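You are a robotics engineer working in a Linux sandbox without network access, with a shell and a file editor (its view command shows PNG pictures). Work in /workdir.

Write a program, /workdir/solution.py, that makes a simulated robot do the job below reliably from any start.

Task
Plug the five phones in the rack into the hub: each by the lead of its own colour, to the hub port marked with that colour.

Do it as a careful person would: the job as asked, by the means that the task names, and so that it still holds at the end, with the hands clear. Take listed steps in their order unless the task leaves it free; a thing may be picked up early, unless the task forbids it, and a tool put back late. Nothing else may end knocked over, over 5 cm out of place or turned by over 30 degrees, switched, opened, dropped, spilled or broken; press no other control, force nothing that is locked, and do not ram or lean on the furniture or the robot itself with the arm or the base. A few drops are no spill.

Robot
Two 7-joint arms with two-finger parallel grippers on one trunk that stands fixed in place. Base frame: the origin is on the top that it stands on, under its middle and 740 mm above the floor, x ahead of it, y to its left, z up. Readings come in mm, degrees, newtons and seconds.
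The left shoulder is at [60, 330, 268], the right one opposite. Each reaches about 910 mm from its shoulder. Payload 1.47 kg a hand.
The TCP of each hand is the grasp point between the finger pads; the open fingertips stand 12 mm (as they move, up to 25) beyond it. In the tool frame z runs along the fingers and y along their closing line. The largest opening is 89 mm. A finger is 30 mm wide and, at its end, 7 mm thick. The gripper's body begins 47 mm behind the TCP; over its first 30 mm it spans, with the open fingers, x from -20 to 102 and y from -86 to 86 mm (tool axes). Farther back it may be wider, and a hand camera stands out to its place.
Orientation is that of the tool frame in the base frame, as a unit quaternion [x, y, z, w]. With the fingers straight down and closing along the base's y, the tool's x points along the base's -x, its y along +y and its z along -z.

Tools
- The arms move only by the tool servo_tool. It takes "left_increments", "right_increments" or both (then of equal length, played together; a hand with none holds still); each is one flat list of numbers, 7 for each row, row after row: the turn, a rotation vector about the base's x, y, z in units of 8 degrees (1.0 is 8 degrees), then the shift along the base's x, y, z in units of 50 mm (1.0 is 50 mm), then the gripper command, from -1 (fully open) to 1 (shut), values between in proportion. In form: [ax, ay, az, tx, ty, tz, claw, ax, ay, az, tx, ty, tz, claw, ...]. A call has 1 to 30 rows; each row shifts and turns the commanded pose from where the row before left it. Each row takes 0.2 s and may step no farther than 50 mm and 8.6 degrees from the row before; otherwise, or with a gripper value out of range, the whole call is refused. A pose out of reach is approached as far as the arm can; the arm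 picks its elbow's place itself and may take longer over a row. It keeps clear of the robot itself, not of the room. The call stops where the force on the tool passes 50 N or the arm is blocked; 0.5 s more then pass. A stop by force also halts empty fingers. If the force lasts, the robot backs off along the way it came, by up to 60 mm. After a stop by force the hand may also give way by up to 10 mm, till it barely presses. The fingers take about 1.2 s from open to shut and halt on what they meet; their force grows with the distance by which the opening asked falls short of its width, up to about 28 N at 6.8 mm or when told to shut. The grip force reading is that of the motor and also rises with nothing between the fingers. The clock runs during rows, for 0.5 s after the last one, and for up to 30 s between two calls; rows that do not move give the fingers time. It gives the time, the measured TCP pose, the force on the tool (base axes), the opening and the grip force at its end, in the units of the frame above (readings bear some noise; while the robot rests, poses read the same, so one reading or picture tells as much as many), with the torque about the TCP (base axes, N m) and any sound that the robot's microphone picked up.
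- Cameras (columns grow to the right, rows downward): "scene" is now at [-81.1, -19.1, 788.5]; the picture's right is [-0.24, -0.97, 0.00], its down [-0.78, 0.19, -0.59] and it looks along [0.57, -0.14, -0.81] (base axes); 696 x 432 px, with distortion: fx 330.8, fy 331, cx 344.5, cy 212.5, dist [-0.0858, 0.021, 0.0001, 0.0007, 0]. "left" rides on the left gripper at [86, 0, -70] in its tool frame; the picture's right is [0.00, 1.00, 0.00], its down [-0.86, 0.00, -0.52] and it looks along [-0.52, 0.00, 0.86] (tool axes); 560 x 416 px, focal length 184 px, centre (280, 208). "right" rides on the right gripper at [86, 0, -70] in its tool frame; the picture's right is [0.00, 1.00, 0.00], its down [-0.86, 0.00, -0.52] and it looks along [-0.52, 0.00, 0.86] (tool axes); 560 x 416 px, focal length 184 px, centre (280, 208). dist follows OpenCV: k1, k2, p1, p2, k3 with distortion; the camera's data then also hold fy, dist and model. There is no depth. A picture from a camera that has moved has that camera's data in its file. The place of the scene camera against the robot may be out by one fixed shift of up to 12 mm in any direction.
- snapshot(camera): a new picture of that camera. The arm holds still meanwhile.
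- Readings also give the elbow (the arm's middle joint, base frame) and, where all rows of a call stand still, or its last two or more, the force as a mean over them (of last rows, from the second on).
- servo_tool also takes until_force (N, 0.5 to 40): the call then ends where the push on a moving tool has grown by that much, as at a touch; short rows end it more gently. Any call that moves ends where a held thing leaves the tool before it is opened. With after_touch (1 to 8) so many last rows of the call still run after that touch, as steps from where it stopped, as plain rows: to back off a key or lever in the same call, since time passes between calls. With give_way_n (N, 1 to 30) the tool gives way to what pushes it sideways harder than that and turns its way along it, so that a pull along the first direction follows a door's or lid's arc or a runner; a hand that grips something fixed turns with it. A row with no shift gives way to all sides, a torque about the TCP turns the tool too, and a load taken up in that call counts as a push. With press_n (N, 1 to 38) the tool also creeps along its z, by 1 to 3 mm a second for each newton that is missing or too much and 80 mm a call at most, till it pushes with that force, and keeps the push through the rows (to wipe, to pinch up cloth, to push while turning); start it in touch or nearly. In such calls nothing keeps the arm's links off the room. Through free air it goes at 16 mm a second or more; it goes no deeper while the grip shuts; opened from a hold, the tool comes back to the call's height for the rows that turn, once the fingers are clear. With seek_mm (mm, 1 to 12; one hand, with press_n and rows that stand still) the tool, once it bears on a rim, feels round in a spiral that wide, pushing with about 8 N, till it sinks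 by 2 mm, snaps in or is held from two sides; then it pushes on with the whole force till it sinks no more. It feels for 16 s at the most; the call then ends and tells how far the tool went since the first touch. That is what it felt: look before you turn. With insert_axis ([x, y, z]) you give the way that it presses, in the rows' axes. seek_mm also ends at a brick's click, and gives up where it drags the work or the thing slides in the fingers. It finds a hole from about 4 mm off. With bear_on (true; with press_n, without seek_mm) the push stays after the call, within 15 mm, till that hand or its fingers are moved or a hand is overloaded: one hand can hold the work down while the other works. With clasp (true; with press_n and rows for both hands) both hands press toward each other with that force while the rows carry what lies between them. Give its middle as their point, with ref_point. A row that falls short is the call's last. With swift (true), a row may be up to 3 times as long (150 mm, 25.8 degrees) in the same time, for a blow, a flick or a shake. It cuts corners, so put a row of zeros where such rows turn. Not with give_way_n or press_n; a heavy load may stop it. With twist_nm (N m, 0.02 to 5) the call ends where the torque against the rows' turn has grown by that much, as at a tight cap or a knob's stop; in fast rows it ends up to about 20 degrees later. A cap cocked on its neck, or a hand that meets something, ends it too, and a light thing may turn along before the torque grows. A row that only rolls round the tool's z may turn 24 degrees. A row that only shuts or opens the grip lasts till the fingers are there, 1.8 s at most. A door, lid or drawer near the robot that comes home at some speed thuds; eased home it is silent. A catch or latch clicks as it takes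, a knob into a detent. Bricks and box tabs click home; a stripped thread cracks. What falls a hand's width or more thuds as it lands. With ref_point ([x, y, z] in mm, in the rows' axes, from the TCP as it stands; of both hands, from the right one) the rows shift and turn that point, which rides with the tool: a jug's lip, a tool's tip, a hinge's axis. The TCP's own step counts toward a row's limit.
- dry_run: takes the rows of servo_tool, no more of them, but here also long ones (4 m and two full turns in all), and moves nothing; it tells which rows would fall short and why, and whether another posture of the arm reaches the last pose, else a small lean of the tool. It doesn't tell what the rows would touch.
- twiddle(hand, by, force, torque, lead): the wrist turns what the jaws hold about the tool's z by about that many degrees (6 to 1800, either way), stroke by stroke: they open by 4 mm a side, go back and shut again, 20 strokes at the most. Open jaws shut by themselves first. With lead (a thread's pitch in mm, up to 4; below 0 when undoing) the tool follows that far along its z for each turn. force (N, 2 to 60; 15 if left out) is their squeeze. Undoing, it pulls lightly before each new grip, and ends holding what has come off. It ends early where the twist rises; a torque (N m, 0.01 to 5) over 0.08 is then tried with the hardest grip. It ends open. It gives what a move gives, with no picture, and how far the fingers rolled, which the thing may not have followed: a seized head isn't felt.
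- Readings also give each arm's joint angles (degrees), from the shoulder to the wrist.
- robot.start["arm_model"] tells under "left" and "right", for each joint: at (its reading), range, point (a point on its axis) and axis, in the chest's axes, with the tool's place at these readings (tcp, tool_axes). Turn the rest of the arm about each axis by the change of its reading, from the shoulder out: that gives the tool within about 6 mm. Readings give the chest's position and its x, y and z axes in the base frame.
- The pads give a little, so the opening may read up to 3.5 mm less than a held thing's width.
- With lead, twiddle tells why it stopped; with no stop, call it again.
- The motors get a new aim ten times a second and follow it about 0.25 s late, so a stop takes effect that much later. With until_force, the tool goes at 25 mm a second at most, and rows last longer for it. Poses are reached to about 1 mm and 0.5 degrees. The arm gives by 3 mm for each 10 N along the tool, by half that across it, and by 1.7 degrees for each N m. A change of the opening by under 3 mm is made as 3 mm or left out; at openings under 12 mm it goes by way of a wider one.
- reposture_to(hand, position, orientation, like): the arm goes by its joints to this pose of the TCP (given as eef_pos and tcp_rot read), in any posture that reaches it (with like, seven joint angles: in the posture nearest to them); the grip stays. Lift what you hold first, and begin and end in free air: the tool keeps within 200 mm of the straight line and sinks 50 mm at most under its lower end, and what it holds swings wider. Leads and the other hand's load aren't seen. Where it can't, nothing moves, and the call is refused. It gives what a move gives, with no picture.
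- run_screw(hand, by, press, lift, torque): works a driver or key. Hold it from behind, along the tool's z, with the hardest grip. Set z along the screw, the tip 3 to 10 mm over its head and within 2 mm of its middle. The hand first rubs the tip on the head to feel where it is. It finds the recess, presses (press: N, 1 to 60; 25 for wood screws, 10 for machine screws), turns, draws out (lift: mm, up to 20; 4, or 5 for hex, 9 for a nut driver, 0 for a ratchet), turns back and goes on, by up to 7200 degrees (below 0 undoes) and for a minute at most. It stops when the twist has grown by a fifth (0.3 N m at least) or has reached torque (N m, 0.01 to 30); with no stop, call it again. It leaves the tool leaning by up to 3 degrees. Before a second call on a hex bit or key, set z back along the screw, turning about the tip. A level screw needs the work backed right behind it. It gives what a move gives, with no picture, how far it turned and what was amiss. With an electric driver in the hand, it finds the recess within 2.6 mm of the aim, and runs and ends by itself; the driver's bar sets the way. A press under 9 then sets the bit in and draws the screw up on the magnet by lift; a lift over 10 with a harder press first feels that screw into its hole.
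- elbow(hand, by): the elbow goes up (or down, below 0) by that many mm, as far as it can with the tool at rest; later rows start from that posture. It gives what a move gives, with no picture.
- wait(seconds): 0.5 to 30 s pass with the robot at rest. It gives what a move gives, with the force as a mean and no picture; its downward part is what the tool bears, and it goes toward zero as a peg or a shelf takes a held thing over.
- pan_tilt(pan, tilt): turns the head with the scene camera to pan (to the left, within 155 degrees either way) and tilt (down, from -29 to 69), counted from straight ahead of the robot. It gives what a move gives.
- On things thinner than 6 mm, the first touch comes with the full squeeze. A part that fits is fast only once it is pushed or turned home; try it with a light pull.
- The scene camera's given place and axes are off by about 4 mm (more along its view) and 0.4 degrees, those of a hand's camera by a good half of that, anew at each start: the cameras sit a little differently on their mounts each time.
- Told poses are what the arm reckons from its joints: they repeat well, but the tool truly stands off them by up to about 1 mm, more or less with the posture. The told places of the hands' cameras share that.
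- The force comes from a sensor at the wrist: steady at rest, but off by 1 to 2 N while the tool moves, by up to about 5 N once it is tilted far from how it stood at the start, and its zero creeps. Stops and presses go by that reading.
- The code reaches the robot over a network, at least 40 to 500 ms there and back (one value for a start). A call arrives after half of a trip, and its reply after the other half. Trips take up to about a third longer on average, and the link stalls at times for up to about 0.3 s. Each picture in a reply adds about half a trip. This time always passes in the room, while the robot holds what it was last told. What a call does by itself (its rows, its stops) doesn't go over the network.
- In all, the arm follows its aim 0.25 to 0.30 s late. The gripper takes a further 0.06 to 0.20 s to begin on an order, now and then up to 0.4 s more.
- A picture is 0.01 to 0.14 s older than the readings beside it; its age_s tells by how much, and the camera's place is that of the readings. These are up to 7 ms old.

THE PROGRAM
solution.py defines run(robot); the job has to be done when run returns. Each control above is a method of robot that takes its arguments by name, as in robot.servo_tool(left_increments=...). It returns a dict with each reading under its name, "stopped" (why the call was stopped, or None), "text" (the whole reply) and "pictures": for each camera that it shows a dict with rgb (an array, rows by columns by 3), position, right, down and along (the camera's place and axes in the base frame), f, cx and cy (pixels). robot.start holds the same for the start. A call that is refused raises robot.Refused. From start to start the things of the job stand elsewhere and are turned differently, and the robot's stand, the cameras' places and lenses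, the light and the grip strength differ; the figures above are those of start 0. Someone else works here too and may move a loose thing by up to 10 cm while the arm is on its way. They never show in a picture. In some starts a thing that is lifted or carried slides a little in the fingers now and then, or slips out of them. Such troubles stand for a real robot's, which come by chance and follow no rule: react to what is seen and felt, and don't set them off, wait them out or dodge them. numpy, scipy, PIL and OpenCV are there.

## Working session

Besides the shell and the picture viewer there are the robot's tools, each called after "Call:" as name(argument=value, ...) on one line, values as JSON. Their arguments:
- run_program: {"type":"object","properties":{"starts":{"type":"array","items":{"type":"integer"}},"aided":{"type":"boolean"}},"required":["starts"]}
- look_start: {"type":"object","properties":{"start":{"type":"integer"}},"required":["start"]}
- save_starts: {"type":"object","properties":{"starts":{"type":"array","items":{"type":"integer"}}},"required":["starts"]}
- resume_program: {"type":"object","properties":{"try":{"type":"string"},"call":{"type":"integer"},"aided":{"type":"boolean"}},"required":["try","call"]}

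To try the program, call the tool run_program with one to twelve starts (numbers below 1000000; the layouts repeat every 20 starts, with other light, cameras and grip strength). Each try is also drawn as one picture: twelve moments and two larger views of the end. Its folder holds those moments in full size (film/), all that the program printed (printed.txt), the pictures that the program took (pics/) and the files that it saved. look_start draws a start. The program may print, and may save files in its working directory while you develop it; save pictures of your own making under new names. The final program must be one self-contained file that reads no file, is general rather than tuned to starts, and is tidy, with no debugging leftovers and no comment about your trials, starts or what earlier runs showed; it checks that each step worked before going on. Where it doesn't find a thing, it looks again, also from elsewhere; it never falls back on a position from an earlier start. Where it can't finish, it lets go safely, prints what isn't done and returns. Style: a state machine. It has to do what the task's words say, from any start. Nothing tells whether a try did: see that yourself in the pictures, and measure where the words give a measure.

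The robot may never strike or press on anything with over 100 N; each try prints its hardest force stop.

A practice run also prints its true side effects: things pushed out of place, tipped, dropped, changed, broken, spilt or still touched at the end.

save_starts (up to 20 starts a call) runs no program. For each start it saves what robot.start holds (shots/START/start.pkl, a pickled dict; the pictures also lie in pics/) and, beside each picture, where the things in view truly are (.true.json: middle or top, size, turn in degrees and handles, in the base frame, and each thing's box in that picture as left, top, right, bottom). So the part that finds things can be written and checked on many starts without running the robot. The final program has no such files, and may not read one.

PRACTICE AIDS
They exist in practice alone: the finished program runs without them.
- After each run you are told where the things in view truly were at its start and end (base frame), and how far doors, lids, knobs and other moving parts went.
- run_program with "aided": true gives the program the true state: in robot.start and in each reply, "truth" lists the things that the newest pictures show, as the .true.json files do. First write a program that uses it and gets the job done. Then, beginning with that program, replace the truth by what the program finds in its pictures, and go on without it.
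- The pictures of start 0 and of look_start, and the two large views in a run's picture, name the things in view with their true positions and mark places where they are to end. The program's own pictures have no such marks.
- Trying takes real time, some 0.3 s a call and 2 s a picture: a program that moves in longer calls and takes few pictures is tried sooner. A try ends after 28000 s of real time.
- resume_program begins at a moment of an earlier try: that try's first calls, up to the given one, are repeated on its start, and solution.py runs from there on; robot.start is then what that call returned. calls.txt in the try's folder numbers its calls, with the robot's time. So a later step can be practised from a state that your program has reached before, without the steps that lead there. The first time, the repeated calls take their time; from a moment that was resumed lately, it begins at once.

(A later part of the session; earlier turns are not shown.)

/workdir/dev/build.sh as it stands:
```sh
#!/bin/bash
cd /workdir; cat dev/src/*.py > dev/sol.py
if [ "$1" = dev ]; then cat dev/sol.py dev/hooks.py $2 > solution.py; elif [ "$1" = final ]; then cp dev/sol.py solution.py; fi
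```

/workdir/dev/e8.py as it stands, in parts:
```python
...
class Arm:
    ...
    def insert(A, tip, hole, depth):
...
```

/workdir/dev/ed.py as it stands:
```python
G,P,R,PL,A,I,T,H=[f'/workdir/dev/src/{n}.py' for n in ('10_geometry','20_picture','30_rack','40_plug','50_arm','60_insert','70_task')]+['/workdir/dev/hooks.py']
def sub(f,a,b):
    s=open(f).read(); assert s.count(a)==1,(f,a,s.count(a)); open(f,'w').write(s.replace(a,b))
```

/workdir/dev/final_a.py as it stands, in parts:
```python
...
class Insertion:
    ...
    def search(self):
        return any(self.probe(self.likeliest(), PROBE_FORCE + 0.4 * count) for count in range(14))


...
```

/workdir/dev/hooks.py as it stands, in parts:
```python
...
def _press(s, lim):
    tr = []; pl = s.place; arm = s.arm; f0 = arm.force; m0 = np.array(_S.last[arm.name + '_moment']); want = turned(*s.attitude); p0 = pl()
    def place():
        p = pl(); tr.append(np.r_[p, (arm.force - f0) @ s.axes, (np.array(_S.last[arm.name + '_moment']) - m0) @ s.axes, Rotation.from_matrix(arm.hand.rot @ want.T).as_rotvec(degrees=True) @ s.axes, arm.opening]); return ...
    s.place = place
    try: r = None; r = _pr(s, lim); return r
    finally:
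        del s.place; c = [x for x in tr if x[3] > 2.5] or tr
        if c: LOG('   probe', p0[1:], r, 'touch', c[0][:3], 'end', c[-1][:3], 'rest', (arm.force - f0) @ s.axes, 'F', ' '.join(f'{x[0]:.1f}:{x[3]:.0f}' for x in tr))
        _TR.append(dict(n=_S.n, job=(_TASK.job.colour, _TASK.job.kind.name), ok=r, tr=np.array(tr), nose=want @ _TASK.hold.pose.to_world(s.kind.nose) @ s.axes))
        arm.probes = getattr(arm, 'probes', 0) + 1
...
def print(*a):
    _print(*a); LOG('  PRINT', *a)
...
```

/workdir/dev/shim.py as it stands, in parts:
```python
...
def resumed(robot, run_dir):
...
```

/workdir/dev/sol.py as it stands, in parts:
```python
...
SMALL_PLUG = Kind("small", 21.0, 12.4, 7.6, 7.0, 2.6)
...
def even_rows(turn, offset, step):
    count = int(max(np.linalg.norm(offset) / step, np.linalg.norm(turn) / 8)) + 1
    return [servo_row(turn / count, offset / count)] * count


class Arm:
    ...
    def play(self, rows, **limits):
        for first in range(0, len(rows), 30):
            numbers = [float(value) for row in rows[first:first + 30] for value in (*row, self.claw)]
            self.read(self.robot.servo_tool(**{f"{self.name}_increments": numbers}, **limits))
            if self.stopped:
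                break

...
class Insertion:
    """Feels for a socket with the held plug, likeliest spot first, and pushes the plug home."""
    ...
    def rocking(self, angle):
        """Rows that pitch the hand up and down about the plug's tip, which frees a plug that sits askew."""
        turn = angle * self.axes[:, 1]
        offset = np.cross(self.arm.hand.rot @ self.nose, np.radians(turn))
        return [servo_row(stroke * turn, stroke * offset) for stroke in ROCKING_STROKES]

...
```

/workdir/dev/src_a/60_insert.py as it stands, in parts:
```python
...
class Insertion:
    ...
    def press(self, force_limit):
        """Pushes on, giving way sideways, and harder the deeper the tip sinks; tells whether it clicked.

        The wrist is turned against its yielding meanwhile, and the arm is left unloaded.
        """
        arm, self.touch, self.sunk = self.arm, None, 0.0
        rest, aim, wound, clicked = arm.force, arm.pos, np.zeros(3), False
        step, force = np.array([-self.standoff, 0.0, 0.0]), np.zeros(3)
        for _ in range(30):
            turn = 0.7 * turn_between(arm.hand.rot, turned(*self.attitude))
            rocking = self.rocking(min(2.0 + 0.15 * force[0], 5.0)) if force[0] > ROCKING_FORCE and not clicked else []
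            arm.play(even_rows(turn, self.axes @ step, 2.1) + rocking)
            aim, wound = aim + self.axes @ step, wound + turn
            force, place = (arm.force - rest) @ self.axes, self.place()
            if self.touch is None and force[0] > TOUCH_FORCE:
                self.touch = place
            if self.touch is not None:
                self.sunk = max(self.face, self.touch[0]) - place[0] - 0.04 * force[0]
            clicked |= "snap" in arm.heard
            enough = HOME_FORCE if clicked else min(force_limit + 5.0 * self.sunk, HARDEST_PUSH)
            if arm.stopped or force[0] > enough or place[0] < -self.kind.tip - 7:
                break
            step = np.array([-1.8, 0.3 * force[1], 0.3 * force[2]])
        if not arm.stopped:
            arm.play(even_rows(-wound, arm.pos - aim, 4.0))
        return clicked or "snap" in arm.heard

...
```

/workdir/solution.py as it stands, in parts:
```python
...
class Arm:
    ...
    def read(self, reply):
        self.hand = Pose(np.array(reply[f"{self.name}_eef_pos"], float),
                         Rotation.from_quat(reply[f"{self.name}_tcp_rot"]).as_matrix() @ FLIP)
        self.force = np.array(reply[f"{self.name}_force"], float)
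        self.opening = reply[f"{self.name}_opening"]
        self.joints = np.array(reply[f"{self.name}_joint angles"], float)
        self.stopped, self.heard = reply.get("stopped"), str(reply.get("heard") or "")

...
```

Call:
resume_program(try="058_start1135", call=108, aided=true)

```text
start 1135: the program ran to its end; ended at 194 s after 37 calls; force stops 0; side effects: fr lead green c is still touched; picture: runs/059_start1135/film.png
truly, at the start (base frame, mm): green lead middle [513.0, -430.0, 7.0]; green flat plug middle [370.0, -427.0, 9.0], turned 89.0 degrees; green small plug middle [655.0, -432.0, 9.0], turned -91.0 degrees; red lead middle [502.0, -391.0, 7.0]; red flat plug middle [646.0, -394.0, 9.0], turned -91.0 degrees; red small plug middle [361.0, -389.0, 9.0], turned 89.0 degrees; purple lead middle [514.0, -354.0, 7.0]; purple flat plug middle [370.0, -351.0, 9.0], turned 89.0 degrees; purple small plug middle [655.0, -356.0, 9.0], turned -91.0 degrees; blue lead middle [502.0, -315.0, 7.0]; blue flat plug middle [645.0, -318.0, 9.0], turned -91.0 degrees; blue small plug middle [360.0, -313.0, 9.0], turned 89.0 degrees; yellow lead middle [512.0, -278.0, 7.0]; yellow flat plug middle [369.0, -275.0, 9.0], turned 89.0 degrees; yellow small plug middle [653.0, -280.0, 9.0], turned -91.0 degrees; flashing hub middle [359.0, 36.0, 86.0], turned 91.0 degrees
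truly, at the end (base frame, mm): green lead middle [508.0, 107.0, 49.0]; green flat plug middle [399.0, 140.0, 88.0], turned 92.0 degrees; green small plug middle [497.0, 36.0, 52.0], turned 91.0 degrees; red lead middle [502.0, -391.0, 7.0]; red flat plug middle [646.0, -394.0, 9.0], turned -91.0 degrees; red small plug middle [361.0, -389.0, 9.0], turned 89.0 degrees; purple lead middle [514.0, -354.0, 7.0]; purple flat plug middle [370.0, -351.0, 9.0], turned 89.0 degrees; purple small plug middle [655.0, -356.0, 9.0], turned -91.0 degrees; blue lead middle [502.0, -315.0, 7.0]; blue flat plug middle [645.0, -318.0, 9.0], turned -91.0 degrees; blue small plug middle [360.0, -313.0, 9.0], turned 89.0 degrees; yellow lead middle [512.0, -278.0, 7.0]; yellow flat plug middle [369.0, -275.0, 9.0], turned 89.0 degrees; yellow small plug middle [653.0, -280.0, 9.0], turned -91.0 degrees; cased phone middle [399.0, 37.0, 49.0], turned 91.0 degrees
[495.3  38.9  70.6] [ 0.2  0.2 -1.1] 12.5
start [('green small plug', [484.0, 38.0, 50.0], 91.0, 90), ('cased phone', [399.0, 37.0, 49.0], 91.0, 0), ('green small plug', [484.0, 38.0, 50.0], 91.0, 90), ('cased phone', [399.0, 37.0, 49.0], 91.0, 0)]
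push [-0.22 -0.7   0.2 ] [ 3.51  0.42 -0.2 ]  None
push [-0.21 -0.6   0.5 ] [ 5.9  -0.13 -0.2 ]  None
push [-0.32 -0.69  0.7 ] [ 8.03  1.42 -1.8 ]  None
push [-0.21 -0.6   0.6 ] [11.15  2.05 -2.  ]  None
push [-1.22 -0.77  0.6 ] [13.35  1.91 -1.6 ]  None
push [-1.32 -0.87  0.5 ] [14.83  1.37 -1.8 ]  None
push [-1.32 -0.77  0.6 ] [17.24  1.52 -2.7 ]  None
push [-1.42 -0.77  0.5 ] [19.72  0.56 -0.5 ]  None
pull [-1.32 -0.67  0.1 ] [16.5  -0.17 -0.5 ]  None
pull [-1.51 -0.47 -0.4 ] [14.79 -0.53  0.  ]  None
pull [-1.41 -0.47 -0.6 ] [11.18 -1.25  1.5 ]  None
pull [-1.51 -0.37 -0.4 ] [10.48 -1.03  0.9 ]  None
pull [-1.51 -0.27 -0.5 ] [ 7.68 -0.77  1.7 ]  None
pull [-1.51 -0.37 -0.5 ] [ 5.65 -2.53  1.4 ]  None
pull [-1.41 -0.27 -0.6 ] [ 2.85 -2.36  2.1 ]  None
pull [-1.51 -0.47 -0.5 ] [ 2.09 -0.65  0.9 ]  None
pull [-1.4  -0.07 -0.5 ] [-0.06 -2.5   2.  ]  None
  unloaded [('green small plug', [482.0, 38.0, 49.0], 91.0, 90), ('cased phone', [399.0, 37.0, 49.0], 91.0, 0), ('green small plug', [482.0, 38.0, 49.0], 91.0, 90), ('cased phone', [399.0, 37.0, 49.0], 91.0, 0)]
pull [-0.5  -0.19 -0.5 ] [-1.99  0.54 -0.9 ]  None
  unloaded [('green small plug', [483.0, 38.0, 49.0], 91.0, 90), ('cased phone', [399.0, 37.0, 49.0], 91.0, 0), ('green small plug', [483.0, 38.0, 49.0], 91.0, 90), ('cased phone', [399.0, 37.0, 49.0], 91.0, 0)]
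pull [-0.3  -0.19 -0.6 ] [-4.6 -0.1  1.2]  None
pull [-0.2  0.  -0.7] [-8.23 -1.42  1.  ]  None
pull [-0.2 -0.1 -0.8] [-9.84 -1.88  1.9 ]  None
pull [-0.2 -0.1 -0.7] [-12.54  -1.62   1.7 ]  None
pull [-0.2 -0.1 -0.7] [-15.04  -1.47   2.  ]  None
pull [-0.1 -0.1 -0.7] [-15.82  -0.95   0.6 ]  None
pull [ 1.99 -0.44 -0.3 ] [-14.71  -0.27   0.7 ]  None
pull [12.14 -2.77  2.8 ] [-0.6  -0.19  1.3 ] pop None
  unloaded [('green small plug', [497.0, 36.0, 52.0], 91.0, 88), ('cased phone', [399.0, 37.0, 49.0], 91.0, 0), ('green small plug', [497.0, 36.0, 52.0], 91.0, 88), ('cased phone', [399.0, 37.0, 49.0], 91.0, 0)]
end [('green small plug', [497.0, 36.0, 52.0], 91.0, 88), ('cased phone', [399.0, 37.0, 49.0], 91.0, 0), ('green small plug', [497.0, 36.0, 52.0], 91.0, 88), ('cased phone', [399.0, 37.0, 49.0], 91.0, 0)]
```

```bash
cd /workdir; cp dev/final_b.py solution.py
```

```text
(no output)
```

```bash
cd /workdir; cat > dev/x7.py <<'E'
np.set_printoptions(precision=2,suppress=True,linewidth=200)
def run(robot):
    t=resumed(robot,'058_start1135'); arm=t.right; arm.claw=1.0; ax=t.rack.pose.rot
    def truth(tag):
        r=robot.snapshot(camera='right')
        print(tag,[(x['name'],x['centre'],x['yaw'],x['tilt']) for x in r.get('truth',[]) if x['name'] in('green small plug','cased phone','flashing hub')])
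    p0=arm.pos; print(p0,arm.force,arm.opening); truth('start')
    def show(tag): print(tag,(arm.pos-p0)@ax,arm.force@ax,arm.heard,arm.stopped)
    ins=Insertion(arm,SMALL_PLUG,np.array([-26.6,0,-21.4]),ax,p0,(t.rack.pose.yaw,0.,0.),(1,1))
    for a in (3.,3.,4.5):
        arm.play(ins.rocking(a)); show(f'rock {a}'); truth('  ')
    for k in range(3):
        arm.play(even_rows(np.zeros(3),ax@np.array([-1.8,0,0]),2.1)); show('push')
    truth('  ')
E
cat dev/sol.py dev/shim.py dev/x7.py > solution.py
```

```text
(no output)
```

Call:
resume_program(try="058_start1135", call=107, aided=true)

```text
start 1135: the program ran to its end; ended at 174 s after 12 calls; force stops 0; side effects: fr lead green c is still touched; picture: runs/060_start1135/film.png
truly, at the start (base frame, mm): green lead middle [513.0, -430.0, 7.0]; green flat plug middle [370.0, -427.0, 9.0], turned 89.0 degrees; green small plug middle [655.0, -432.0, 9.0], turned -91.0 degrees; red lead middle [502.0, -391.0, 7.0]; red flat plug middle [646.0, -394.0, 9.0], turned -91.0 degrees; red small plug middle [361.0, -389.0, 9.0], turned 89.0 degrees; purple lead middle [514.0, -354.0, 7.0]; purple flat plug middle [370.0, -351.0, 9.0], turned 89.0 degrees; purple small plug middle [655.0, -356.0, 9.0], turned -91.0 degrees; blue lead middle [502.0, -315.0, 7.0]; blue flat plug middle [645.0, -318.0, 9.0], turned -91.0 degrees; blue small plug middle [360.0, -313.0, 9.0], turned 89.0 degrees; yellow lead middle [512.0, -278.0, 7.0]; yellow flat plug middle [369.0, -275.0, 9.0], turned 89.0 degrees; yellow small plug middle [653.0, -280.0, 9.0], turned -91.0 degrees; flashing hub middle [359.0, 36.0, 86.0], turned 91.0 degrees
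truly, at the end (base frame, mm): green lead middle [504.0, 107.0, 47.0]; green flat plug middle [399.0, 140.0, 88.0], turned 92.0 degrees; green small plug middle [482.0, 38.0, 50.0], turned 91.0 degrees; red lead middle [502.0, -391.0, 7.0]; red flat plug middle [646.0, -394.0, 9.0], turned -91.0 degrees; red small plug middle [361.0, -389.0, 9.0], turned 89.0 degrees; purple lead middle [514.0, -354.0, 7.0]; purple flat plug middle [370.0, -351.0, 9.0], turned 89.0 degrees; purple small plug middle [655.0, -356.0, 9.0], turned -91.0 degrees; blue lead middle [502.0, -315.0, 7.0]; blue flat plug middle [645.0, -318.0, 9.0], turned -91.0 degrees; blue small plug middle [360.0, -313.0, 9.0], turned 89.0 degrees; yellow lead middle [512.0, -278.0, 7.0]; yellow flat plug middle [369.0, -275.0, 9.0], turned 89.0 degrees; yellow small plug middle [653.0, -280.0, 9.0], turned -91.0 degrees; cased phone middle [398.0, 36.0, 50.0], turned 91.0 degrees
[495.4  38.1  70.4] [14.8  1.  -1.6] 12.5
start [('green small plug', [484.0, 38.0, 49.0], 91.0, 90), ('cased phone', [399.0, 36.0, 49.0], 91.0, 0)]
rock 3.0 [-1.2   0.03 -0.3 ] [13.08 -0.89 -0.1 ]  None
   [('green small plug', [482.0, 38.0, 49.0], 91.0, 90), ('cased phone', [399.0, 36.0, 49.0], 91.0, 0)]
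rock 3.0 [-1.3   0.03 -0.3 ] [12.39 -0.57 -0.5 ]  None
   [('green small plug', [482.0, 38.0, 49.0], 91.0, 90), ('cased phone', [399.0, 36.0, 49.0], 91.0, 0)]
rock 4.5 [-1.3   0.13 -0.3 ] [13.12  0.61 -0.6 ]  None
   [('green small plug', [482.0, 38.0, 49.0], 91.0, 90), ('cased phone', [398.0, 36.0, 49.0], 91.0, 0)]
push [-1.4   0.03  0.  ] [15.03  1.27 -1.5 ]  None
push [-1.5  -0.07  0.5 ] [17.63  1.21 -1.9 ]  None
push [-1.5  -0.17  0.8 ] [19.97  3.06 -2.8 ]  None
   [('green small plug', [482.0, 38.0, 50.0], 91.0, 90), ('cased phone', [398.0, 36.0, 50.0], 91.0, 0)]
```

```bash
cd /workdir; cp dev/final_b.py solution.py
```

```text
(no output)
```

```bash
cd /workdir; python - <<'E'
import sys; sys.path.insert(0,'dev')
from ed import *
sub(I,'''        The wrist is turned against its yielding meanwhile, and the arm is left unloaded.
''','''        The wrist is turned against its yielding meanwhile. The click can come a little short of home,
        so the plug is rocked once more under the full push before the arm is unloaded.
''')
sub(I,'''        if not arm.stopped:
            arm.play(even_rows(-wound''','''        if clicked and not arm.stopped:
            arm.play(self.rocking(3.0))
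        if not arm.stopped:
            arm.play(even_rows(-wound''')
sub(H,"""'end', c[-1][:3], 'rest', (arm.force - f0) @ s.axes, 'F',""","""'end', c[-1][:3], 'rest', (arm.force - f0) @ s.axes, 'after', pl(), 'F',""")
E
sed -n '/def press/,/def probe/p' dev/src/60_insert.py; bash dev/build.sh dev; python -c "import ast;ast.parse(open('solution.py').read())"
```

```text
    def press(self, force_limit):
        """Pushes on, giving way sideways, and harder the deeper the tip sinks; tells whether it clicked.

        The wrist is turned against its yielding meanwhile. The click can come a little short of home,
        so the plug is rocked once more under the full push before the arm is unloaded.
        """
        arm, self.touch, self.sunk = self.arm, None, 0.0
        rest, aim, wound, clicked = arm.force, arm.pos, np.zeros(3), False
        step, force = np.array([-self.standoff, 0.0, 0.0]), np.zeros(3)
        for _ in range(30):
            turn = 0.7 * turn_between(arm.hand.rot, turned(*self.attitude))
            rocking = self.rocking(min(2.0 + 0.15 * force[0], 5.0)) if force[0] > ROCKING_FORCE and not clicked else []
            arm.play(even_rows(turn, self.axes @ step, 2.1) + rocking)
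            aim, wound = aim + self.axes @ step, wound + turn
            force, place = (arm.force - rest) @ self.axes, self.place()
            if self.touch is None and force[0] > TOUCH_FORCE:
                self.touch = place
            if self.touch is not None:
                self.sunk = max(self.face, self.touch[0]) - place[0] - 0.04 * force[0]
            clicked |= "snap" in arm.heard
            enough = HOME_FORCE if clicked else min(force_limit + 5.0 * self.sunk, HARDEST_PUSH)
            if arm.stopped or force[0] > enough or place[0] < -self.kind.tip - 7:
                break
            step = np.array([-1.8, 0.3 * force[1], 0.3 * force[2]])
        if clicked and not arm.stopped:
            arm.play(self.rocking(3.0))
        if not arm.stopped:
            arm.play(even_rows(-wound, arm.pos - aim, 4.0))
        return clicked or "snap" in arm.heard

    def probe(self, spot, force_limit):
```

Call:
run_program(starts=[1135,401,402,403,404,406,407,408,409,411,413,414])

```text
start 1135: the program ran to its end; ended at 706 s after 482 calls; force stops 0; side effects: none; picture: runs/061_start1135/film.png
truly, at the start (base frame, mm): green lead middle [513.0, -430.0, 7.0]; green flat plug middle [370.0, -427.0, 9.0], turned 89.0 degrees; green small plug middle [655.0, -432.0, 9.0], turned -91.0 degrees; red lead middle [502.0, -391.0, 7.0]; red flat plug middle [646.0, -394.0, 9.0], turned -91.0 degrees; red small plug middle [361.0, -389.0, 9.0], turned 89.0 degrees; purple lead middle [514.0, -354.0, 7.0]; purple flat plug middle [370.0, -351.0, 9.0], turned 89.0 degrees; purple small plug middle [655.0, -356.0, 9.0], turned -91.0 degrees; blue lead middle [502.0, -315.0, 7.0]; blue flat plug middle [645.0, -318.0, 9.0], turned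 -91.0 degrees; blue small plug middle [360.0, -313.0, 9.0], turned 89.0 degrees; yellow lead middle [512.0, -278.0, 7.0]; yellow flat plug middle [369.0, -275.0, 9.0], turned 89.0 degrees; yellow small plug middle [653.0, -280.0, 9.0], turned -91.0 degrees; flashing hub middle [359.0, 36.0, 86.0], turned 91.0 degrees
truly, at the end (base frame, mm): green lead middle [500.0, 111.0, 44.0]; green flat plug middle [398.0, 141.0, 88.0], turned 92.0 degrees; green small plug middle [481.0, 38.0, 49.0], turned 92.0 degrees; red lead middle [503.0, -57.0, 56.0]; red flat plug middle [401.0, -15.0, 88.0], turned 92.0 degrees; red small plug middle [484.0, -138.0, 49.0], turned 91.0 degrees; purple lead middle [500.0, 133.0, 56.0]; purple flat plug middle [399.0, 88.0, 88.0], turned 90.0 degrees; purple small plug middle [478.0, 214.0, 49.0], turned 91.0 degrees; blue lead middle [504.0, 57.0, 46.0]; blue flat plug middle [400.0, 36.0, 88.0], turned 89.0 degrees; blue small plug middle [480.0, 126.0, 49.0], turned 90.0 degrees; yellow lead middle [502.0, -31.0, 44.0]; yellow flat plug middle [402.0, -67.0, 88.0], turned 93.0 degrees; yellow small plug middle [483.0, -50.0, 49.0], turned 91.0 degrees; blue staff t-shirt middle [127.0, 552.0, 44.0], its own corners (two of the hem, then the upper outer ends) [[135.0, 458.0, 3.0], [108.0, 562.0, 2.0], [256.0, 471.0, 12.0], [68.0, 483.0, 1.0]], the middle of its top edge [159.0, 662.0, 4.0], 12% lying open
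All five phones are plugged into the hub.
real 2411 cpu 28 sim 705 calls 482 probes 10

start 401: the program ran to its end; ended at 768 s after 500 calls; force stops 0; side effects: none; picture: runs/061_start401/film.png
truly, at the start (base frame, mm): green lead middle [473.0, -380.0, 7.0]; green flat plug middle [329.0, -384.0, 9.0], turned 92.0 degrees; green small plug middle [614.0, -376.0, 9.0], turned -88.0 degrees; red lead middle [460.0, -342.0, 7.0]; red flat plug middle [603.0, -338.0, 9.0], turned -88.0 degrees; red small plug middle [319.0, -346.0, 9.0], turned 92.0 degrees; purple lead middle [470.0, -304.0, 7.0]; purple flat plug middle [326.0, -308.0, 9.0], turned 92.0 degrees; purple small plug middle [611.0, -300.0, 9.0], turned -88.0 degrees; blue lead middle [456.0, -266.0, 7.0]; blue flat plug middle [599.0, -262.0, 9.0], turned -88.0 degrees; blue small plug middle [314.0, -270.0, 9.0], turned 92.0 degrees; yellow lead middle [465.0, -228.0, 7.0]; yellow flat plug middle [321.0, -232.0, 9.0], turned 92.0 degrees; yellow small plug middle [606.0, -224.0, 9.0], turned -88.0 degrees; flashing hub middle [364.0, 122.0, 86.0], turned 80.0 degrees
truly, at the end (base frame, mm): green lead middle [517.0, 168.0, 44.0]; green flat plug middle [422.0, 217.0, 88.0], turned 81.0 degrees; green small plug middle [484.0, 100.0, 49.0], turned 82.0 degrees; red lead middle [486.0, 2.0, 55.0]; red flat plug middle [394.0, 63.0, 88.0], turned 80.0 degrees; red small plug middle [452.0, -74.0, 49.0], turned 80.0 degrees; purple lead middle [521.0, 189.0, 56.0]; purple flat plug middle [413.0, 165.0, 88.0], turned 78.0 degrees; purple small plug middle [515.0, 273.0, 49.0], turned 80.0 degrees; blue lead middle [510.0, 114.0, 45.0]; blue flat plug middle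 [404.0, 114.0, 88.0], turned 78.0 degrees; blue small plug middle [499.0, 186.0, 49.0], turned 79.0 degrees; yellow lead middle [489.0, 28.0, 44.0]; yellow flat plug middle [385.0, 12.0, 88.0], turned 80.0 degrees; yellow small plug middle [467.0, 13.0, 49.0], turned 80.0 degrees; cased phone middle [433.0, 288.0, 49.0], turned 80.0 degrees
All five phones are plugged into the hub.
real 2579 cpu 28 sim 768 calls 500 probes 10

start 402: the program ran to its end; ended at 868 s after 490 calls; force stops 0; side effects: none; picture: runs/061_start402/film.png
truly, at the start (base frame, mm): green lead middle [439.0, -373.0, 7.0]; green flat plug middle [296.0, -363.0, 9.0], turned 86.0 degrees; green small plug middle [580.0, -384.0, 9.0], turned -94.0 degrees; red lead middle [430.0, -335.0, 7.0]; red flat plug middle [573.0, -345.0, 9.0], turned -94.0 degrees; red small plug middle [289.0, -324.0, 9.0], turned 86.0 degrees; purple lead middle [444.0, -298.0, 7.0]; purple flat plug middle [301.0, -287.0, 9.0], turned 86.0 degrees; purple small plug middle [585.0, -308.0, 9.0], turned -94.0 degrees; blue lead middle [434.0, -259.0, 7.0]; blue flat plug middle [577.0, -269.0, 9.0], turned -94.0 degrees; blue small plug middle [293.0, -248.0, 9.0], turned 86.0 degrees; yellow lead middle [447.0, -222.0, 7.0]; yellow flat plug middle [304.0, -211.0, 9.0], turned 86.0 degrees; yellow small plug middle [588.0, -232.0, 9.0], turned -94.0 degrees; lead mat middle [438.0, -297.0, 3.0], turned 86.0 degrees
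truly, at the end (base frame, mm): green lead middle [493.0, 183.0, 44.0]; green flat plug middle [396.0, 226.0, 88.0], turned 84.0 degrees; green small plug middle [465.0, 113.0, 49.0], turned 85.0 degrees; red lead middle [472.0, 16.0, 56.0]; red flat plug middle [377.0, 71.0, 88.0], turned 83.0 degrees; red small plug middle [443.0, -62.0, 49.0], turned 83.0 degrees; purple lead middle [496.0, 205.0, 56.0]; purple flat plug middle [390.0, 174.0, 88.0], turned 83.0 degrees; purple small plug middle [486.0, 288.0, 49.0], turned 83.0 degrees; blue lead middle [490.0, 129.0, 46.0]; blue flat plug middle [384.0, 122.0, 88.0], turned 82.0 degrees; blue small plug middle [475.0, 200.0, 49.0], turned 82.0 degrees; yellow lead middle [475.0, 41.0, 45.0]; yellow flat plug middle [371.0, 19.0, 88.0], turned 84.0 degrees; yellow small plug middle [454.0, 25.0, 49.0], turned 83.0 degrees; cased phone middle [402.0, 298.0, 49.0], turned 83.0 degrees
All five phones are plugged into the hub.
real 2868 cpu 29 sim 867 calls 490 probes 10

start 403: the program ran to its end; ended at 698 s after 478 calls; force stops 0; side effects: none; picture: runs/061_start403/film.png
truly, at the start (base frame, mm): green lead middle [502.0, -433.0, 7.0]; green flat plug middle [359.0, -434.0, 9.0], turned 90.0 degrees; green small plug middle [643.0, -432.0, 9.0], turned -90.0 degrees; red lead middle [490.0, -395.0, 7.0]; red flat plug middle [633.0, -394.0, 9.0], turned -90.0 degrees; red small plug middle [349.0, -396.0, 9.0], turned 90.0 degrees; purple lead middle [501.0, -357.0, 7.0]; purple flat plug middle [357.0, -358.0, 9.0], turned 90.0 degrees; purple small plug middle [642.0, -356.0, 9.0], turned -90.0 degrees; blue lead middle [488.0, -319.0, 7.0]; blue flat plug middle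 [631.0, -318.0, 9.0], turned -90.0 degrees; blue small plug middle [346.0, -320.0, 9.0], turned 90.0 degrees; yellow lead middle [498.0, -281.0, 7.0]; yellow flat plug middle [354.0, -282.0, 9.0], turned 90.0 degrees; yellow small plug middle [639.0, -280.0, 9.0], turned -90.0 degrees; flashing hub middle [386.0, 57.0, 86.0], turned 88.0 degrees
truly, at the end (base frame, mm): green lead middle [532.0, 124.0, 44.0]; green flat plug middle [431.0, 160.0, 88.0], turned 89.0 degrees; green small plug middle [508.0, 53.0, 49.0], turned 89.0 degrees; red lead middle [525.0, -43.0, 56.0]; red flat plug middle [425.0, 4.0, 88.0], turned 89.0 degrees; red small plug middle [502.0, -123.0, 49.0], turned 88.0 degrees; purple lead middle [532.0, 147.0, 56.0]; purple flat plug middle [429.0, 107.0, 88.0], turned 88.0 degrees; purple small plug middle [515.0, 229.0, 49.0], turned 88.0 degrees; blue lead middle [535.0, 72.0, 50.0]; blue flat plug middle [427.0, 55.0, 88.0], turned 87.0 degrees; blue small plug middle [512.0, 141.0, 49.0], turned 88.0 degrees; yellow lead middle [525.0, -18.0, 44.0]; yellow flat plug middle [423.0, -48.0, 88.0], turned 88.0 degrees; yellow small plug middle [505.0, -35.0, 49.0], turned 88.0 degrees; blue staff t-shirt middle [127.0, 552.0, 44.0], its own corners (two of the hem, then the upper outer ends) [[135.0, 458.0, 3.0], [108.0, 562.0, 2.0], [256.0, 471.0, 12.0], [68.0, 483.0, 1.0]], the middle of its top edge [159.0, 662.0, 4.0], 12% lying open
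All five phones are plugged into the hub.
real 2403 cpu 29 sim 697 calls 478 probes 10

start 404: the program ran to its end; ended at 767 s after 490 calls; force stops 0; side effects: none; picture: runs/061_start404/film.png
truly, at the start (base frame, mm): green lead middle [439.0, -352.0, 7.0]; green flat plug middle [295.0, -355.0, 9.0], turned 91.0 degrees; green small plug middle [580.0, -348.0, 9.0], turned -89.0 degrees; red lead middle [426.0, -314.0, 7.0]; red flat plug middle [570.0, -311.0, 9.0], turned -89.0 degrees; red small plug middle [285.0, -317.0, 9.0], turned 91.0 degrees; purple lead middle [436.0, -276.0, 7.0]; purple flat plug middle [293.0, -279.0, 9.0], turned 91.0 degrees; purple small plug middle [577.0, -272.0, 9.0], turned -89.0 degrees; blue lead middle [422.0, -238.0, 7.0]; blue flat plug middle [566.0, -235.0, 9.0], turned -89.0 degrees; blue small plug middle [281.0, -241.0, 9.0], turned 91.0 degrees; yellow lead middle [432.0, -200.0, 7.0]; yellow flat plug middle [288.0, -203.0, 9.0], turned 91.0 degrees; yellow small plug middle [573.0, -197.0, 9.0], turned -89.0 degrees; flashing hub middle [376.0, 127.0, 86.0], turned 105.0 degrees
truly, at the end (base frame, mm): green lead middle [495.0, 234.0, 44.0]; green flat plug middle [388.0, 238.0, 88.0], turned 106.0 degrees; green small plug middle [494.0, 159.0, 49.0], turned 106.0 degrees; red lead middle [538.0, 72.0, 56.0]; red flat plug middle [429.0, 88.0, 88.0], turned 106.0 degrees; red small plug middle [539.0, -12.0, 49.0], turned 105.0 degrees; purple lead middle [489.0, 257.0, 56.0]; purple flat plug middle [402.0, 188.0, 88.0], turned 104.0 degrees; purple small plug middle [448.0, 329.0, 49.0], turned 106.0 degrees; blue lead middle [514.0, 185.0, 50.0]; blue flat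 plug middle [415.0, 137.0, 88.0], turned 103.0 degrees; blue small plug middle [471.0, 244.0, 49.0], turned 105.0 degrees; yellow lead middle [530.0, 96.0, 44.0]; yellow flat plug middle [442.0, 37.0, 88.0], turned 106.0 degrees; yellow small plug middle [516.0, 73.0, 49.0], turned 105.0 degrees; cased phone middle [367.0, 307.0, 49.0], turned 105.0 degrees
All five phones are plugged into the hub.
real 2618 cpu 28 sim 766 calls 490 probes 10

start 406: the program ran to its end; ended at 808 s after 487 calls; force stops 0; side effects: none; picture: runs/061_start406/film.png
truly, at the start (base frame, mm): green lead middle [468.0, -418.0, 7.0]; green flat plug middle [325.0, -409.0, 9.0], turned 87.0 degrees; green small plug middle [610.0, -427.0, 9.0], turned -94.0 degrees; red lead middle [459.0, -379.0, 7.0]; red flat plug middle [602.0, -388.0, 9.0], turned -94.0 degrees; red small plug middle [318.0, -371.0, 9.0], turned 86.0 degrees; purple lead middle [473.0, -342.0, 7.0]; purple flat plug middle [329.0, -333.0, 9.0], turned 87.0 degrees; purple small plug middle [613.0, -351.0, 9.0], turned -94.0 degrees; blue lead middle [462.0, -303.0, 7.0]; blue flat plug middle [605.0, -312.0, 9.0], turned -94.0 degrees; blue small plug middle [321.0, -295.0, 9.0], turned 86.0 degrees; yellow lead middle [474.0, -266.0, 7.0]; yellow flat plug middle [331.0, -257.0, 9.0], turned 87.0 degrees; yellow small plug middle [615.0, -275.0, 9.0], turned -94.0 degrees; flashing hub middle [365.0, 60.0, 86.0], turned 88.0 degrees
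truly, at the end (base frame, mm): green lead middle [509.0, 128.0, 44.0]; green flat plug middle [408.0, 163.0, 88.0], turned 90.0 degrees; green small plug middle [486.0, 57.0, 49.0], turned 89.0 degrees; red lead middle [503.0, -37.0, 56.0]; red flat plug middle [404.0, 7.0, 88.0], turned 89.0 degrees; red small plug middle [481.0, -119.0, 49.0], turned 89.0 degrees; purple lead middle [510.0, 151.0, 56.0]; purple flat plug middle [407.0, 111.0, 88.0], turned 88.0 degrees; purple small plug middle [492.0, 233.0, 49.0], turned 89.0 degrees; blue lead middle [510.0, 75.0, 46.0]; blue flat plug middle [405.0, 59.0, 88.0], turned 87.0 degrees; blue small plug middle [489.0, 144.0, 49.0], turned 88.0 degrees; yellow lead middle [502.0, -9.0, 50.0]; yellow flat plug middle [402.0, -45.0, 88.0], turned 89.0 degrees; yellow small plug middle [484.0, -32.0, 49.0], turned 88.0 degrees; blue staff t-shirt middle [127.0, 552.0, 44.0], its own corners (two of the hem, then the upper outer ends) [[135.0, 458.0, 3.0], [108.0, 562.0, 2.0], [256.0, 471.0, 12.0], [68.0, 483.0, 1.0]], the middle of its top edge [159.0, 662.0, 4.0], 12% lying open
All five phones are plugged into the hub.
real 2686 cpu 29 sim 807 calls 487 probes 10

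start 407: the program ran to its end; ended at 726 s after 485 calls; force stops 0; side effects: none; picture: runs/061_start407/film.png
truly, at the start (base frame, mm): green lead middle [464.0, -453.0, 7.0]; green flat plug middle [321.0, -449.0, 9.0], turned 88.0 degrees; green small plug middle [606.0, -457.0, 9.0], turned -92.0 degrees; red lead middle [454.0, -415.0, 7.0]; red flat plug middle [597.0, -419.0, 9.0], turned -92.0 degrees; red small plug middle [312.0, -410.0, 9.0], turned 88.0 degrees; purple lead middle [466.0, -377.0, 7.0]; purple flat plug middle [322.0, -373.0, 9.0], turned 88.0 degrees; purple small plug middle [607.0, -381.0, 9.0], turned -92.0 degrees; blue lead middle [454.0, -338.0, 7.0]; blue flat plug middle [597.0, -343.0, 9.0], turned -92.0 degrees; blue small plug middle [313.0, -334.0, 9.0], turned 88.0 degrees; yellow lead middle [465.0, -301.0, 7.0]; yellow flat plug middle [321.0, -297.0, 9.0], turned 88.0 degrees; yellow small plug middle [606.0, -305.0, 9.0], turned -92.0 degrees; flashing hub middle [357.0, 27.0, 86.0], turned 88.0 degrees
truly, at the end (base frame, mm): green lead middle [503.0, 94.0, 44.0]; green flat plug middle [402.0, 129.0, 88.0], turned 89.0 degrees; green small plug middle [480.0, 23.0, 49.0], turned 89.0 degrees; red lead middle [496.0, -72.0, 56.0]; red flat plug middle [397.0, -26.0, 88.0], turned 89.0 degrees; red small plug middle [474.0, -153.0, 49.0], turned 88.0 degrees; purple lead middle [504.0, 118.0, 56.0]; purple flat plug middle [400.0, 77.0, 88.0], turned 87.0 degrees; purple small plug middle [485.0, 199.0, 49.0], turned 88.0 degrees; blue lead middle [503.0, 41.0, 46.0]; blue flat plug middle [398.0, 25.0, 88.0], turned 87.0 degrees; blue small plug middle [483.0, 111.0, 49.0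], turned 88.0 degrees; yellow lead middle [495.0, -44.0, 50.0]; yellow flat plug middle [395.0, -79.0, 88.0], turned 88.0 degrees; yellow small plug middle [477.0, -65.0, 49.0], turned 88.0 degrees; blue staff t-shirt middle [77.0, 502.0, 44.0], its own corners (two of the hem, then the upper outer ends) [[85.0, 408.0, 3.0], [58.0, 512.0, 2.0], [206.0, 421.0, 12.0], [18.0, 433.0, 1.0]], the middle of its top edge [109.0, 612.0, 4.0], 12% lying open
All five phones are plugged into the hub.
real 2436 cpu 28 sim 726 calls 485 probes 10

start 408: the program ran to its end; ended at 745 s after 489 calls; force stops 0; side effects: none; picture: runs/061_start408/film.png
truly, at the start (base frame, mm): green lead middle [507.0, -421.0, 7.0]; green flat plug middle [364.0, -418.0, 9.0], turned 89.0 degrees; green small plug middle [648.0, -424.0, 9.0], turned -91.0 degrees; red lead middle [496.0, -382.0, 7.0]; red flat plug middle [639.0, -385.0, 9.0], turned -91.0 degrees; red small plug middle [355.0, -380.0, 9.0], turned 89.0 degrees; purple lead middle [508.0, -345.0, 7.0]; purple flat plug middle [364.0, -342.0, 9.0], turned 89.0 degrees; purple small plug middle [649.0, -348.0, 9.0], turned -91.0 degrees; blue lead middle [496.0, -306.0, 7.0]; blue flat plug middle [639.0, -309.0, 9.0], turned -91.0 degrees; blue small plug middle [354.0, -304.0, 9.0], turned 89.0 degrees; yellow lead middle [506.0, -269.0, 7.0]; yellow flat plug middle [363.0, -266.0, 9.0], turned 89.0 degrees; yellow small plug middle [648.0, -272.0, 9.0], turned -91.0 degrees; flashing hub middle [404.0, 90.0, 86.0], turned 88.0 degrees
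truly, at the end (base frame, mm): green lead middle [548.0, 157.0, 44.0]; green flat plug middle [447.0, 192.0, 88.0], turned 89.0 degrees; green small plug middle [525.0, 86.0, 49.0], turned 89.0 degrees; red lead middle [542.0, -10.0, 56.0]; red flat plug middle [442.0, 36.0, 88.0], turned 89.0 degrees; red small plug middle [520.0, -91.0, 49.0], turned 88.0 degrees; purple lead middle [549.0, 180.0, 56.0]; purple flat plug middle [446.0, 140.0, 88.0], turned 87.0 degrees; purple small plug middle [531.0, 262.0, 49.0], turned 88.0 degrees; blue lead middle [552.0, 104.0, 50.0]; blue flat plug middle [444.0, 88.0, 88.0], turned 87.0 degrees; blue small plug middle [528.0, 173.0, 49.0], turned 88.0 degrees; yellow lead middle [542.0, 15.0, 45.0]; yellow flat plug middle [441.0, -16.0, 88.0], turned 89.0 degrees; yellow small plug middle [522.0, -3.0, 49.0], turned 88.0 degrees; blue staff t-shirt middle [127.0, 552.0, 44.0], its own corners (two of the hem, then the upper outer ends) [[135.0, 458.0, 3.0], [108.0, 562.0, 2.0], [256.0, 471.0, 12.0], [68.0, 483.0, 1.0]], the middle of its top edge [159.0, 662.0, 4.0], 12% lying open
All five phones are plugged into the hub.
real 2611 cpu 27 sim 745 calls 489 probes 10

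start 409: the program ran to its end; ended at 893 s after 499 calls; force stops 0; side effects: none; picture: runs/061_start409/film.png
truly, at the start (base frame, mm): green lead middle [461.0, -372.0, 7.0]; green flat plug middle [318.0, -364.0, 9.0], turned 87.0 degrees; green small plug middle [603.0, -379.0, 9.0], turned -93.0 degrees; red lead middle [451.0, -333.0, 7.0]; red flat plug middle [595.0, -340.0, 9.0], turned -93.0 degrees; red small plug middle [310.0, -326.0, 9.0], turned 87.0 degrees; purple lead middle [465.0, -296.0, 7.0]; purple flat plug middle [321.0, -288.0, 9.0], turned 87.0 degrees; purple small plug middle [605.0, -303.0, 9.0], turned -93.0 degrees; blue lead middle [454.0, -257.0, 7.0]; blue flat plug middle [597.0, -264.0, 9.0], turned -93.0 degrees; blue small plug middle [312.0, -250.0, 9.0], turned 87.0 degrees; yellow lead middle [465.0, -220.0, 7.0]; yellow flat plug middle [322.0, -212.0, 9.0], turned 87.0 degrees; yellow small plug middle [606.0, -227.0, 9.0], turned -93.0 degrees; flashing hub middle [369.0, 120.0, 86.0], turned 80.0 degrees
truly, at the end (base frame, mm): green lead middle [522.0, 168.0, 44.0]; green flat plug middle [426.0, 216.0, 88.0], turned 82.0 degrees; green small plug middle [489.0, 100.0, 49.0], turned 82.0 degrees; red lead middle [493.0, 3.0, 56.0]; red flat plug middle [400.0, 62.0, 88.0], turned 81.0 degrees; red small plug middle [460.0, -74.0, 49.0], turned 81.0 degrees; purple lead middle [526.0, 191.0, 56.0]; purple flat plug middle [418.0, 164.0, 88.0], turned 79.0 degrees; purple small plug middle [519.0, 274.0, 49.0], turned 81.0 degrees; blue lead middle [518.0, 115.0, 50.0]; blue flat plug middle [409.0, 113.0, 88.0], turned 79.0 degrees; blue small plug middle [504.0, 186.0, 49.0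], turned 80.0 degrees; yellow lead middle [497.0, 28.0, 44.0]; yellow flat plug middle [392.0, 11.0, 88.0], turned 81.0 degrees; yellow small plug middle [475.0, 13.0, 49.0], turned 81.0 degrees; cased phone middle [436.0, 288.0, 49.0], turned 81.0 degrees
All five phones are plugged into the hub.
real 2887 cpu 29 sim 893 calls 499 probes 10

start 411: the program ran to its end; ended at 799 s after 483 calls; force stops 0; side effects: none; picture: runs/061_start411/film.png
truly, at the start (base frame, mm): green lead middle [480.0, -412.0, 7.0]; green flat plug middle [337.0, -401.0, 9.0], turned 85.0 degrees; green small plug middle [621.0, -424.0, 9.0], turned -95.0 degrees; red lead middle [471.0, -373.0, 7.0]; red flat plug middle [614.0, -385.0, 9.0], turned -95.0 degrees; red small plug middle [330.0, -362.0, 9.0], turned 85.0 degrees; purple lead middle [486.0, -336.0, 7.0]; purple flat plug middle [342.0, -325.0, 9.0], turned 85.0 degrees; purple small plug middle [626.0, -348.0, 9.0], turned -95.0 degrees; blue lead middle [476.0, -297.0, 7.0]; blue flat plug middle [619.0, -309.0, 9.0], turned -95.0 degrees; blue small plug middle [335.0, -286.0, 9.0], turned 85.0 degrees; yellow lead middle [489.0, -260.0, 7.0]; yellow flat plug middle [346.0, -249.0, 9.0], turned 85.0 degrees; yellow small plug middle [629.0, -272.0, 9.0], turned -95.0 degrees; flashing hub middle [345.0, 58.0, 86.0], turned 102.0 degrees
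truly, at the end (base frame, mm): green lead middle [471.0, 158.0, 44.0]; green flat plug middle [364.0, 168.0, 88.0], turned 103.0 degrees; green small plug middle [465.0, 83.0, 49.0], turned 103.0 degrees; red lead middle [503.0, -7.0, 56.0]; red flat plug middle [396.0, 15.0, 88.0], turned 102.0 degrees; red small plug middle [500.0, -90.0, 49.0], turned 102.0 degrees; purple lead middle [466.0, 180.0, 56.0]; purple flat plug middle [375.0, 117.0, 88.0], turned 101.0 degrees; purple small plug middle [429.0, 255.0, 49.0], turned 102.0 degrees; blue lead middle [484.0, 106.0, 46.0]; blue flat plug middle [385.0, 66.0, 88.0], turned 100.0 degrees; blue small plug middle [447.0, 169.0, 49.0], turned 101.0 degrees; yellow lead middle [498.0, 18.0, 44.0]; yellow flat plug middle [406.0, -36.0, 88.0], turned 102.0 degrees; yellow small plug middle [482.0, -4.0, 49.0], turned 102.0 degrees; blue staff t-shirt middle [127.0, 552.0, 44.0], its own corners (two of the hem, then the upper outer ends) [[135.0, 458.0, 3.0], [108.0, 562.0, 2.0], [256.0, 471.0, 12.0], [68.0, 483.0, 1.0]], the middle of its top edge [159.0, 662.0, 4.0], 12% lying open
All five phones are plugged into the hub.
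real 2730 cpu 29 sim 799 calls 483 probes 10

start 413: the program ran to its end; ended at 865 s after 492 calls; force stops 0; side effects: none; picture: runs/061_start413/film.png
truly, at the start (base frame, mm): green lead middle [430.0, -377.0, 7.0]; green flat plug middle [287.0, -375.0, 9.0], turned 89.0 degrees; green small plug middle [572.0, -379.0, 9.0], turned -91.0 degrees; red lead middle [419.0, -339.0, 7.0]; red flat plug middle [563.0, -341.0, 9.0], turned -91.0 degrees; red small plug middle [278.0, -337.0, 9.0], turned 89.0 degrees; purple lead middle [431.0, -301.0, 7.0]; purple flat plug middle [287.0, -299.0, 9.0], turned 89.0 degrees; purple small plug middle [572.0, -303.0, 9.0], turned -91.0 degrees; blue lead middle [418.0, -263.0, 7.0]; blue flat plug middle [562.0, -265.0, 9.0], turned -91.0 degrees; blue small plug middle [277.0, -261.0, 9.0], turned 89.0 degrees; yellow lead middle [429.0, -225.0, 7.0]; yellow flat plug middle [285.0, -223.0, 9.0], turned 89.0 degrees; yellow small plug middle [570.0, -227.0, 9.0], turned -91.0 degrees; cased phone middle [418.0, -50.0, 49.0], turned 95.0 degrees
truly, at the end (base frame, mm): green lead middle [500.0, 205.0, 44.0]; green flat plug middle [396.0, 229.0, 88.0], turned 96.0 degrees; green small plug middle [485.0, 132.0, 49.0], turned 96.0 degrees; red lead middle [513.0, 38.0, 55.0]; red flat plug middle [409.0, 73.0, 88.0], turned 96.0 degrees; red small plug middle [500.0, -44.0, 49.0], turned 95.0 degrees; purple lead middle [498.0, 228.0, 56.0]; purple flat plug middle [400.0, 176.0, 88.0], turned 94.0 degrees; purple small plug middle [470.0, 307.0, 49.0], turned 95.0 degrees; blue lead middle [507.0, 152.0, 46.0]; blue flat plug middle [404.0, 124.0, 88.0], turned 93.0 degrees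; blue small plug middle [478.0, 219.0, 49.0], turned 94.0 degrees; yellow lead middle [510.0, 63.0, 43.0]; yellow flat plug middle [413.0, 21.0, 88.0], turned 96.0 degrees; yellow small plug middle [493.0, 44.0, 49.0], turned 95.0 degrees; cased phone middle [387.0, 300.0, 49.0], turned 95.0 degrees
All five phones are plugged into the hub.
real 2828 cpu 28 sim 865 calls 492 probes 10

start 414: the program ran to its end; ended at 874 s after 513 calls; force stops 0; side effects: none; picture: runs/061_start414/film.png
truly, at the start (base frame, mm): green lead middle [435.0, -474.0, 7.0]; green flat plug middle [292.0, -472.0, 9.0], turned 89.0 degrees; green small plug middle [577.0, -477.0, 9.0], turned -91.0 degrees; red lead middle [424.0, -436.0, 7.0]; red flat plug middle [568.0, -439.0, 9.0], turned -91.0 degrees; red small plug middle [283.0, -433.0, 9.0], turned 89.0 degrees; purple lead middle [436.0, -398.0, 7.0]; purple flat plug middle [292.0, -396.0, 9.0], turned 89.0 degrees; purple small plug middle [577.0, -401.0, 9.0], turned -91.0 degrees; blue lead middle [424.0, -360.0, 7.0]; blue flat plug middle [567.0, -362.0, 9.0], turned -91.0 degrees; blue small plug middle [282.0, -357.0, 9.0], turned 89.0 degrees; yellow lead middle [434.0, -322.0, 7.0]; yellow flat plug middle [291.0, -320.0, 9.0], turned 89.0 degrees; yellow small plug middle [576.0, -325.0, 9.0], turned -91.0 degrees; flashing hub middle [298.0, 10.0, 86.0], turned 104.0 degrees
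truly, at the end (base frame, mm): green lead middle [419.0, 115.0, 44.0]; green flat plug middle [312.0, 121.0, 88.0], turned 105.0 degrees; green small plug middle [416.0, 40.0, 49.0], turned 107.0 degrees; red lead middle [459.0, -49.0, 55.0]; red flat plug middle [350.0, -31.0, 88.0], turned 105.0 degrees; red small plug middle [459.0, -132.0, 49.0], turned 104.0 degrees; purple lead middle [413.0, 137.0, 56.0]; purple flat plug middle [325.0, 70.0, 88.0], turned 103.0 degrees; purple small plug middle [374.0, 211.0, 49.0], turned 104.0 degrees; blue lead middle [434.0, 63.0, 46.0]; blue flat plug middle [338.0, 20.0, 88.0], turned 103.0 degrees; blue small plug middle [396.0, 124.0, 49.0], turned 102.0 degrees; yellow lead middle [452.0, -24.0, 44.0]; yellow flat plug middle [362.0, -81.0, 88.0], turned 105.0 degrees; yellow small plug middle [438.0, -46.0, 49.0], turned 104.0 degrees; lead mat middle [430.0, -398.0, 3.0], turned 89.0 degrees
All five phones are plugged into the hub.
real 2830 cpu 29 sim 873 calls 513 probes 10
```

```bash
cd /workdir; bash dev/build.sh final; cp solution.py dev/final_c.py; python - <<'E'
import glob,re,numpy as np
np.set_printoptions(precision=2,suppress=True,linewidth=200)
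S={'flat':[],'small':[]}
for f in sorted(glob.glob('runs/061*/log.txt')):
    for l in open(f):
        m=re.search(r'\] PUSH (\w+) (\w+)',l)
        if m: k=m[2]
        m=re.search(r'probe .* True touch \[(.*?)\] end \[(.*?)\] rest \[(.*?)\] after \[(.*?)\]',l)
        if m: v=[float(m[i].split()[0]) for i in (1,2,3,4)]; S[k].append([v[1]-v[3],v[0]-v[3],v[2]])
for k,a in S.items():
    print(k,len(a))
    for i,n in enumerate(('gain','travel','rest')): print('  ',n,np.percentile(np.array(a)[:,i],[0,2,10,50,90,98,100]))
E
grep -h "HEARD\|STOP\|PRINT Set\|MOVED\|PUT_DOWN\|RECOVER" runs/061_start*/log.txt | head; diff dev/final_a.py solution.py | grep -c '^[<>]'; awk 'length>120' solution.py | wc -l; wc -l solution.py; python -m pyflakes solution.py 2>&1 | head; grep -n -i "open(\|pickle\|truth\|trial\|debug\|start [0-9]\|import " solution.py; grep -n "print(" solution.py
```

```text
flat 60
   gain [-0.3  -0.28 -0.11  0.    0.2   0.58  0.6 ]
   travel [6.6  6.72 6.9  7.7  8.41 9.13 9.2 ]
   rest [-2.   -1.18  0.3   1.3   2.53  3.49  3.7 ]
small 60
   gain [-0.4  -0.4  -0.21 -0.1   0.4   1.03  1.2 ]
   travel [4.9  5.04 5.4  6.2  6.8  6.9  7.4 ]
   rest [-1.3  -0.93  0.7   1.45  3.1   3.55  3.7 ]
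[132 224s] PUT_DOWN blue flat r [ 555.5 -362.6   50.9] [ 15  22 -19 122  12  38 169]
30
0
1291 solution.py
python3.13: No module named pyflakes
11:from contextlib import suppress
12:from dataclasses import dataclass, replace
13:from enum import Enum, auto
14:from itertools import combinations
16:import cv2
17:import numpy as np
18:from scipy.optimize import least_squares, linear_sum_assignment
19:from scipy.spatial.transform import Rotation
852:                print(f"Setback in {state.name}: {trouble}")
1283:            print("No phone is plugged in: the rack was not found.")
1285:            print(f"Not plugged in: {undone}.")
1287:            print("All five phones are plugged into the hub.")
```

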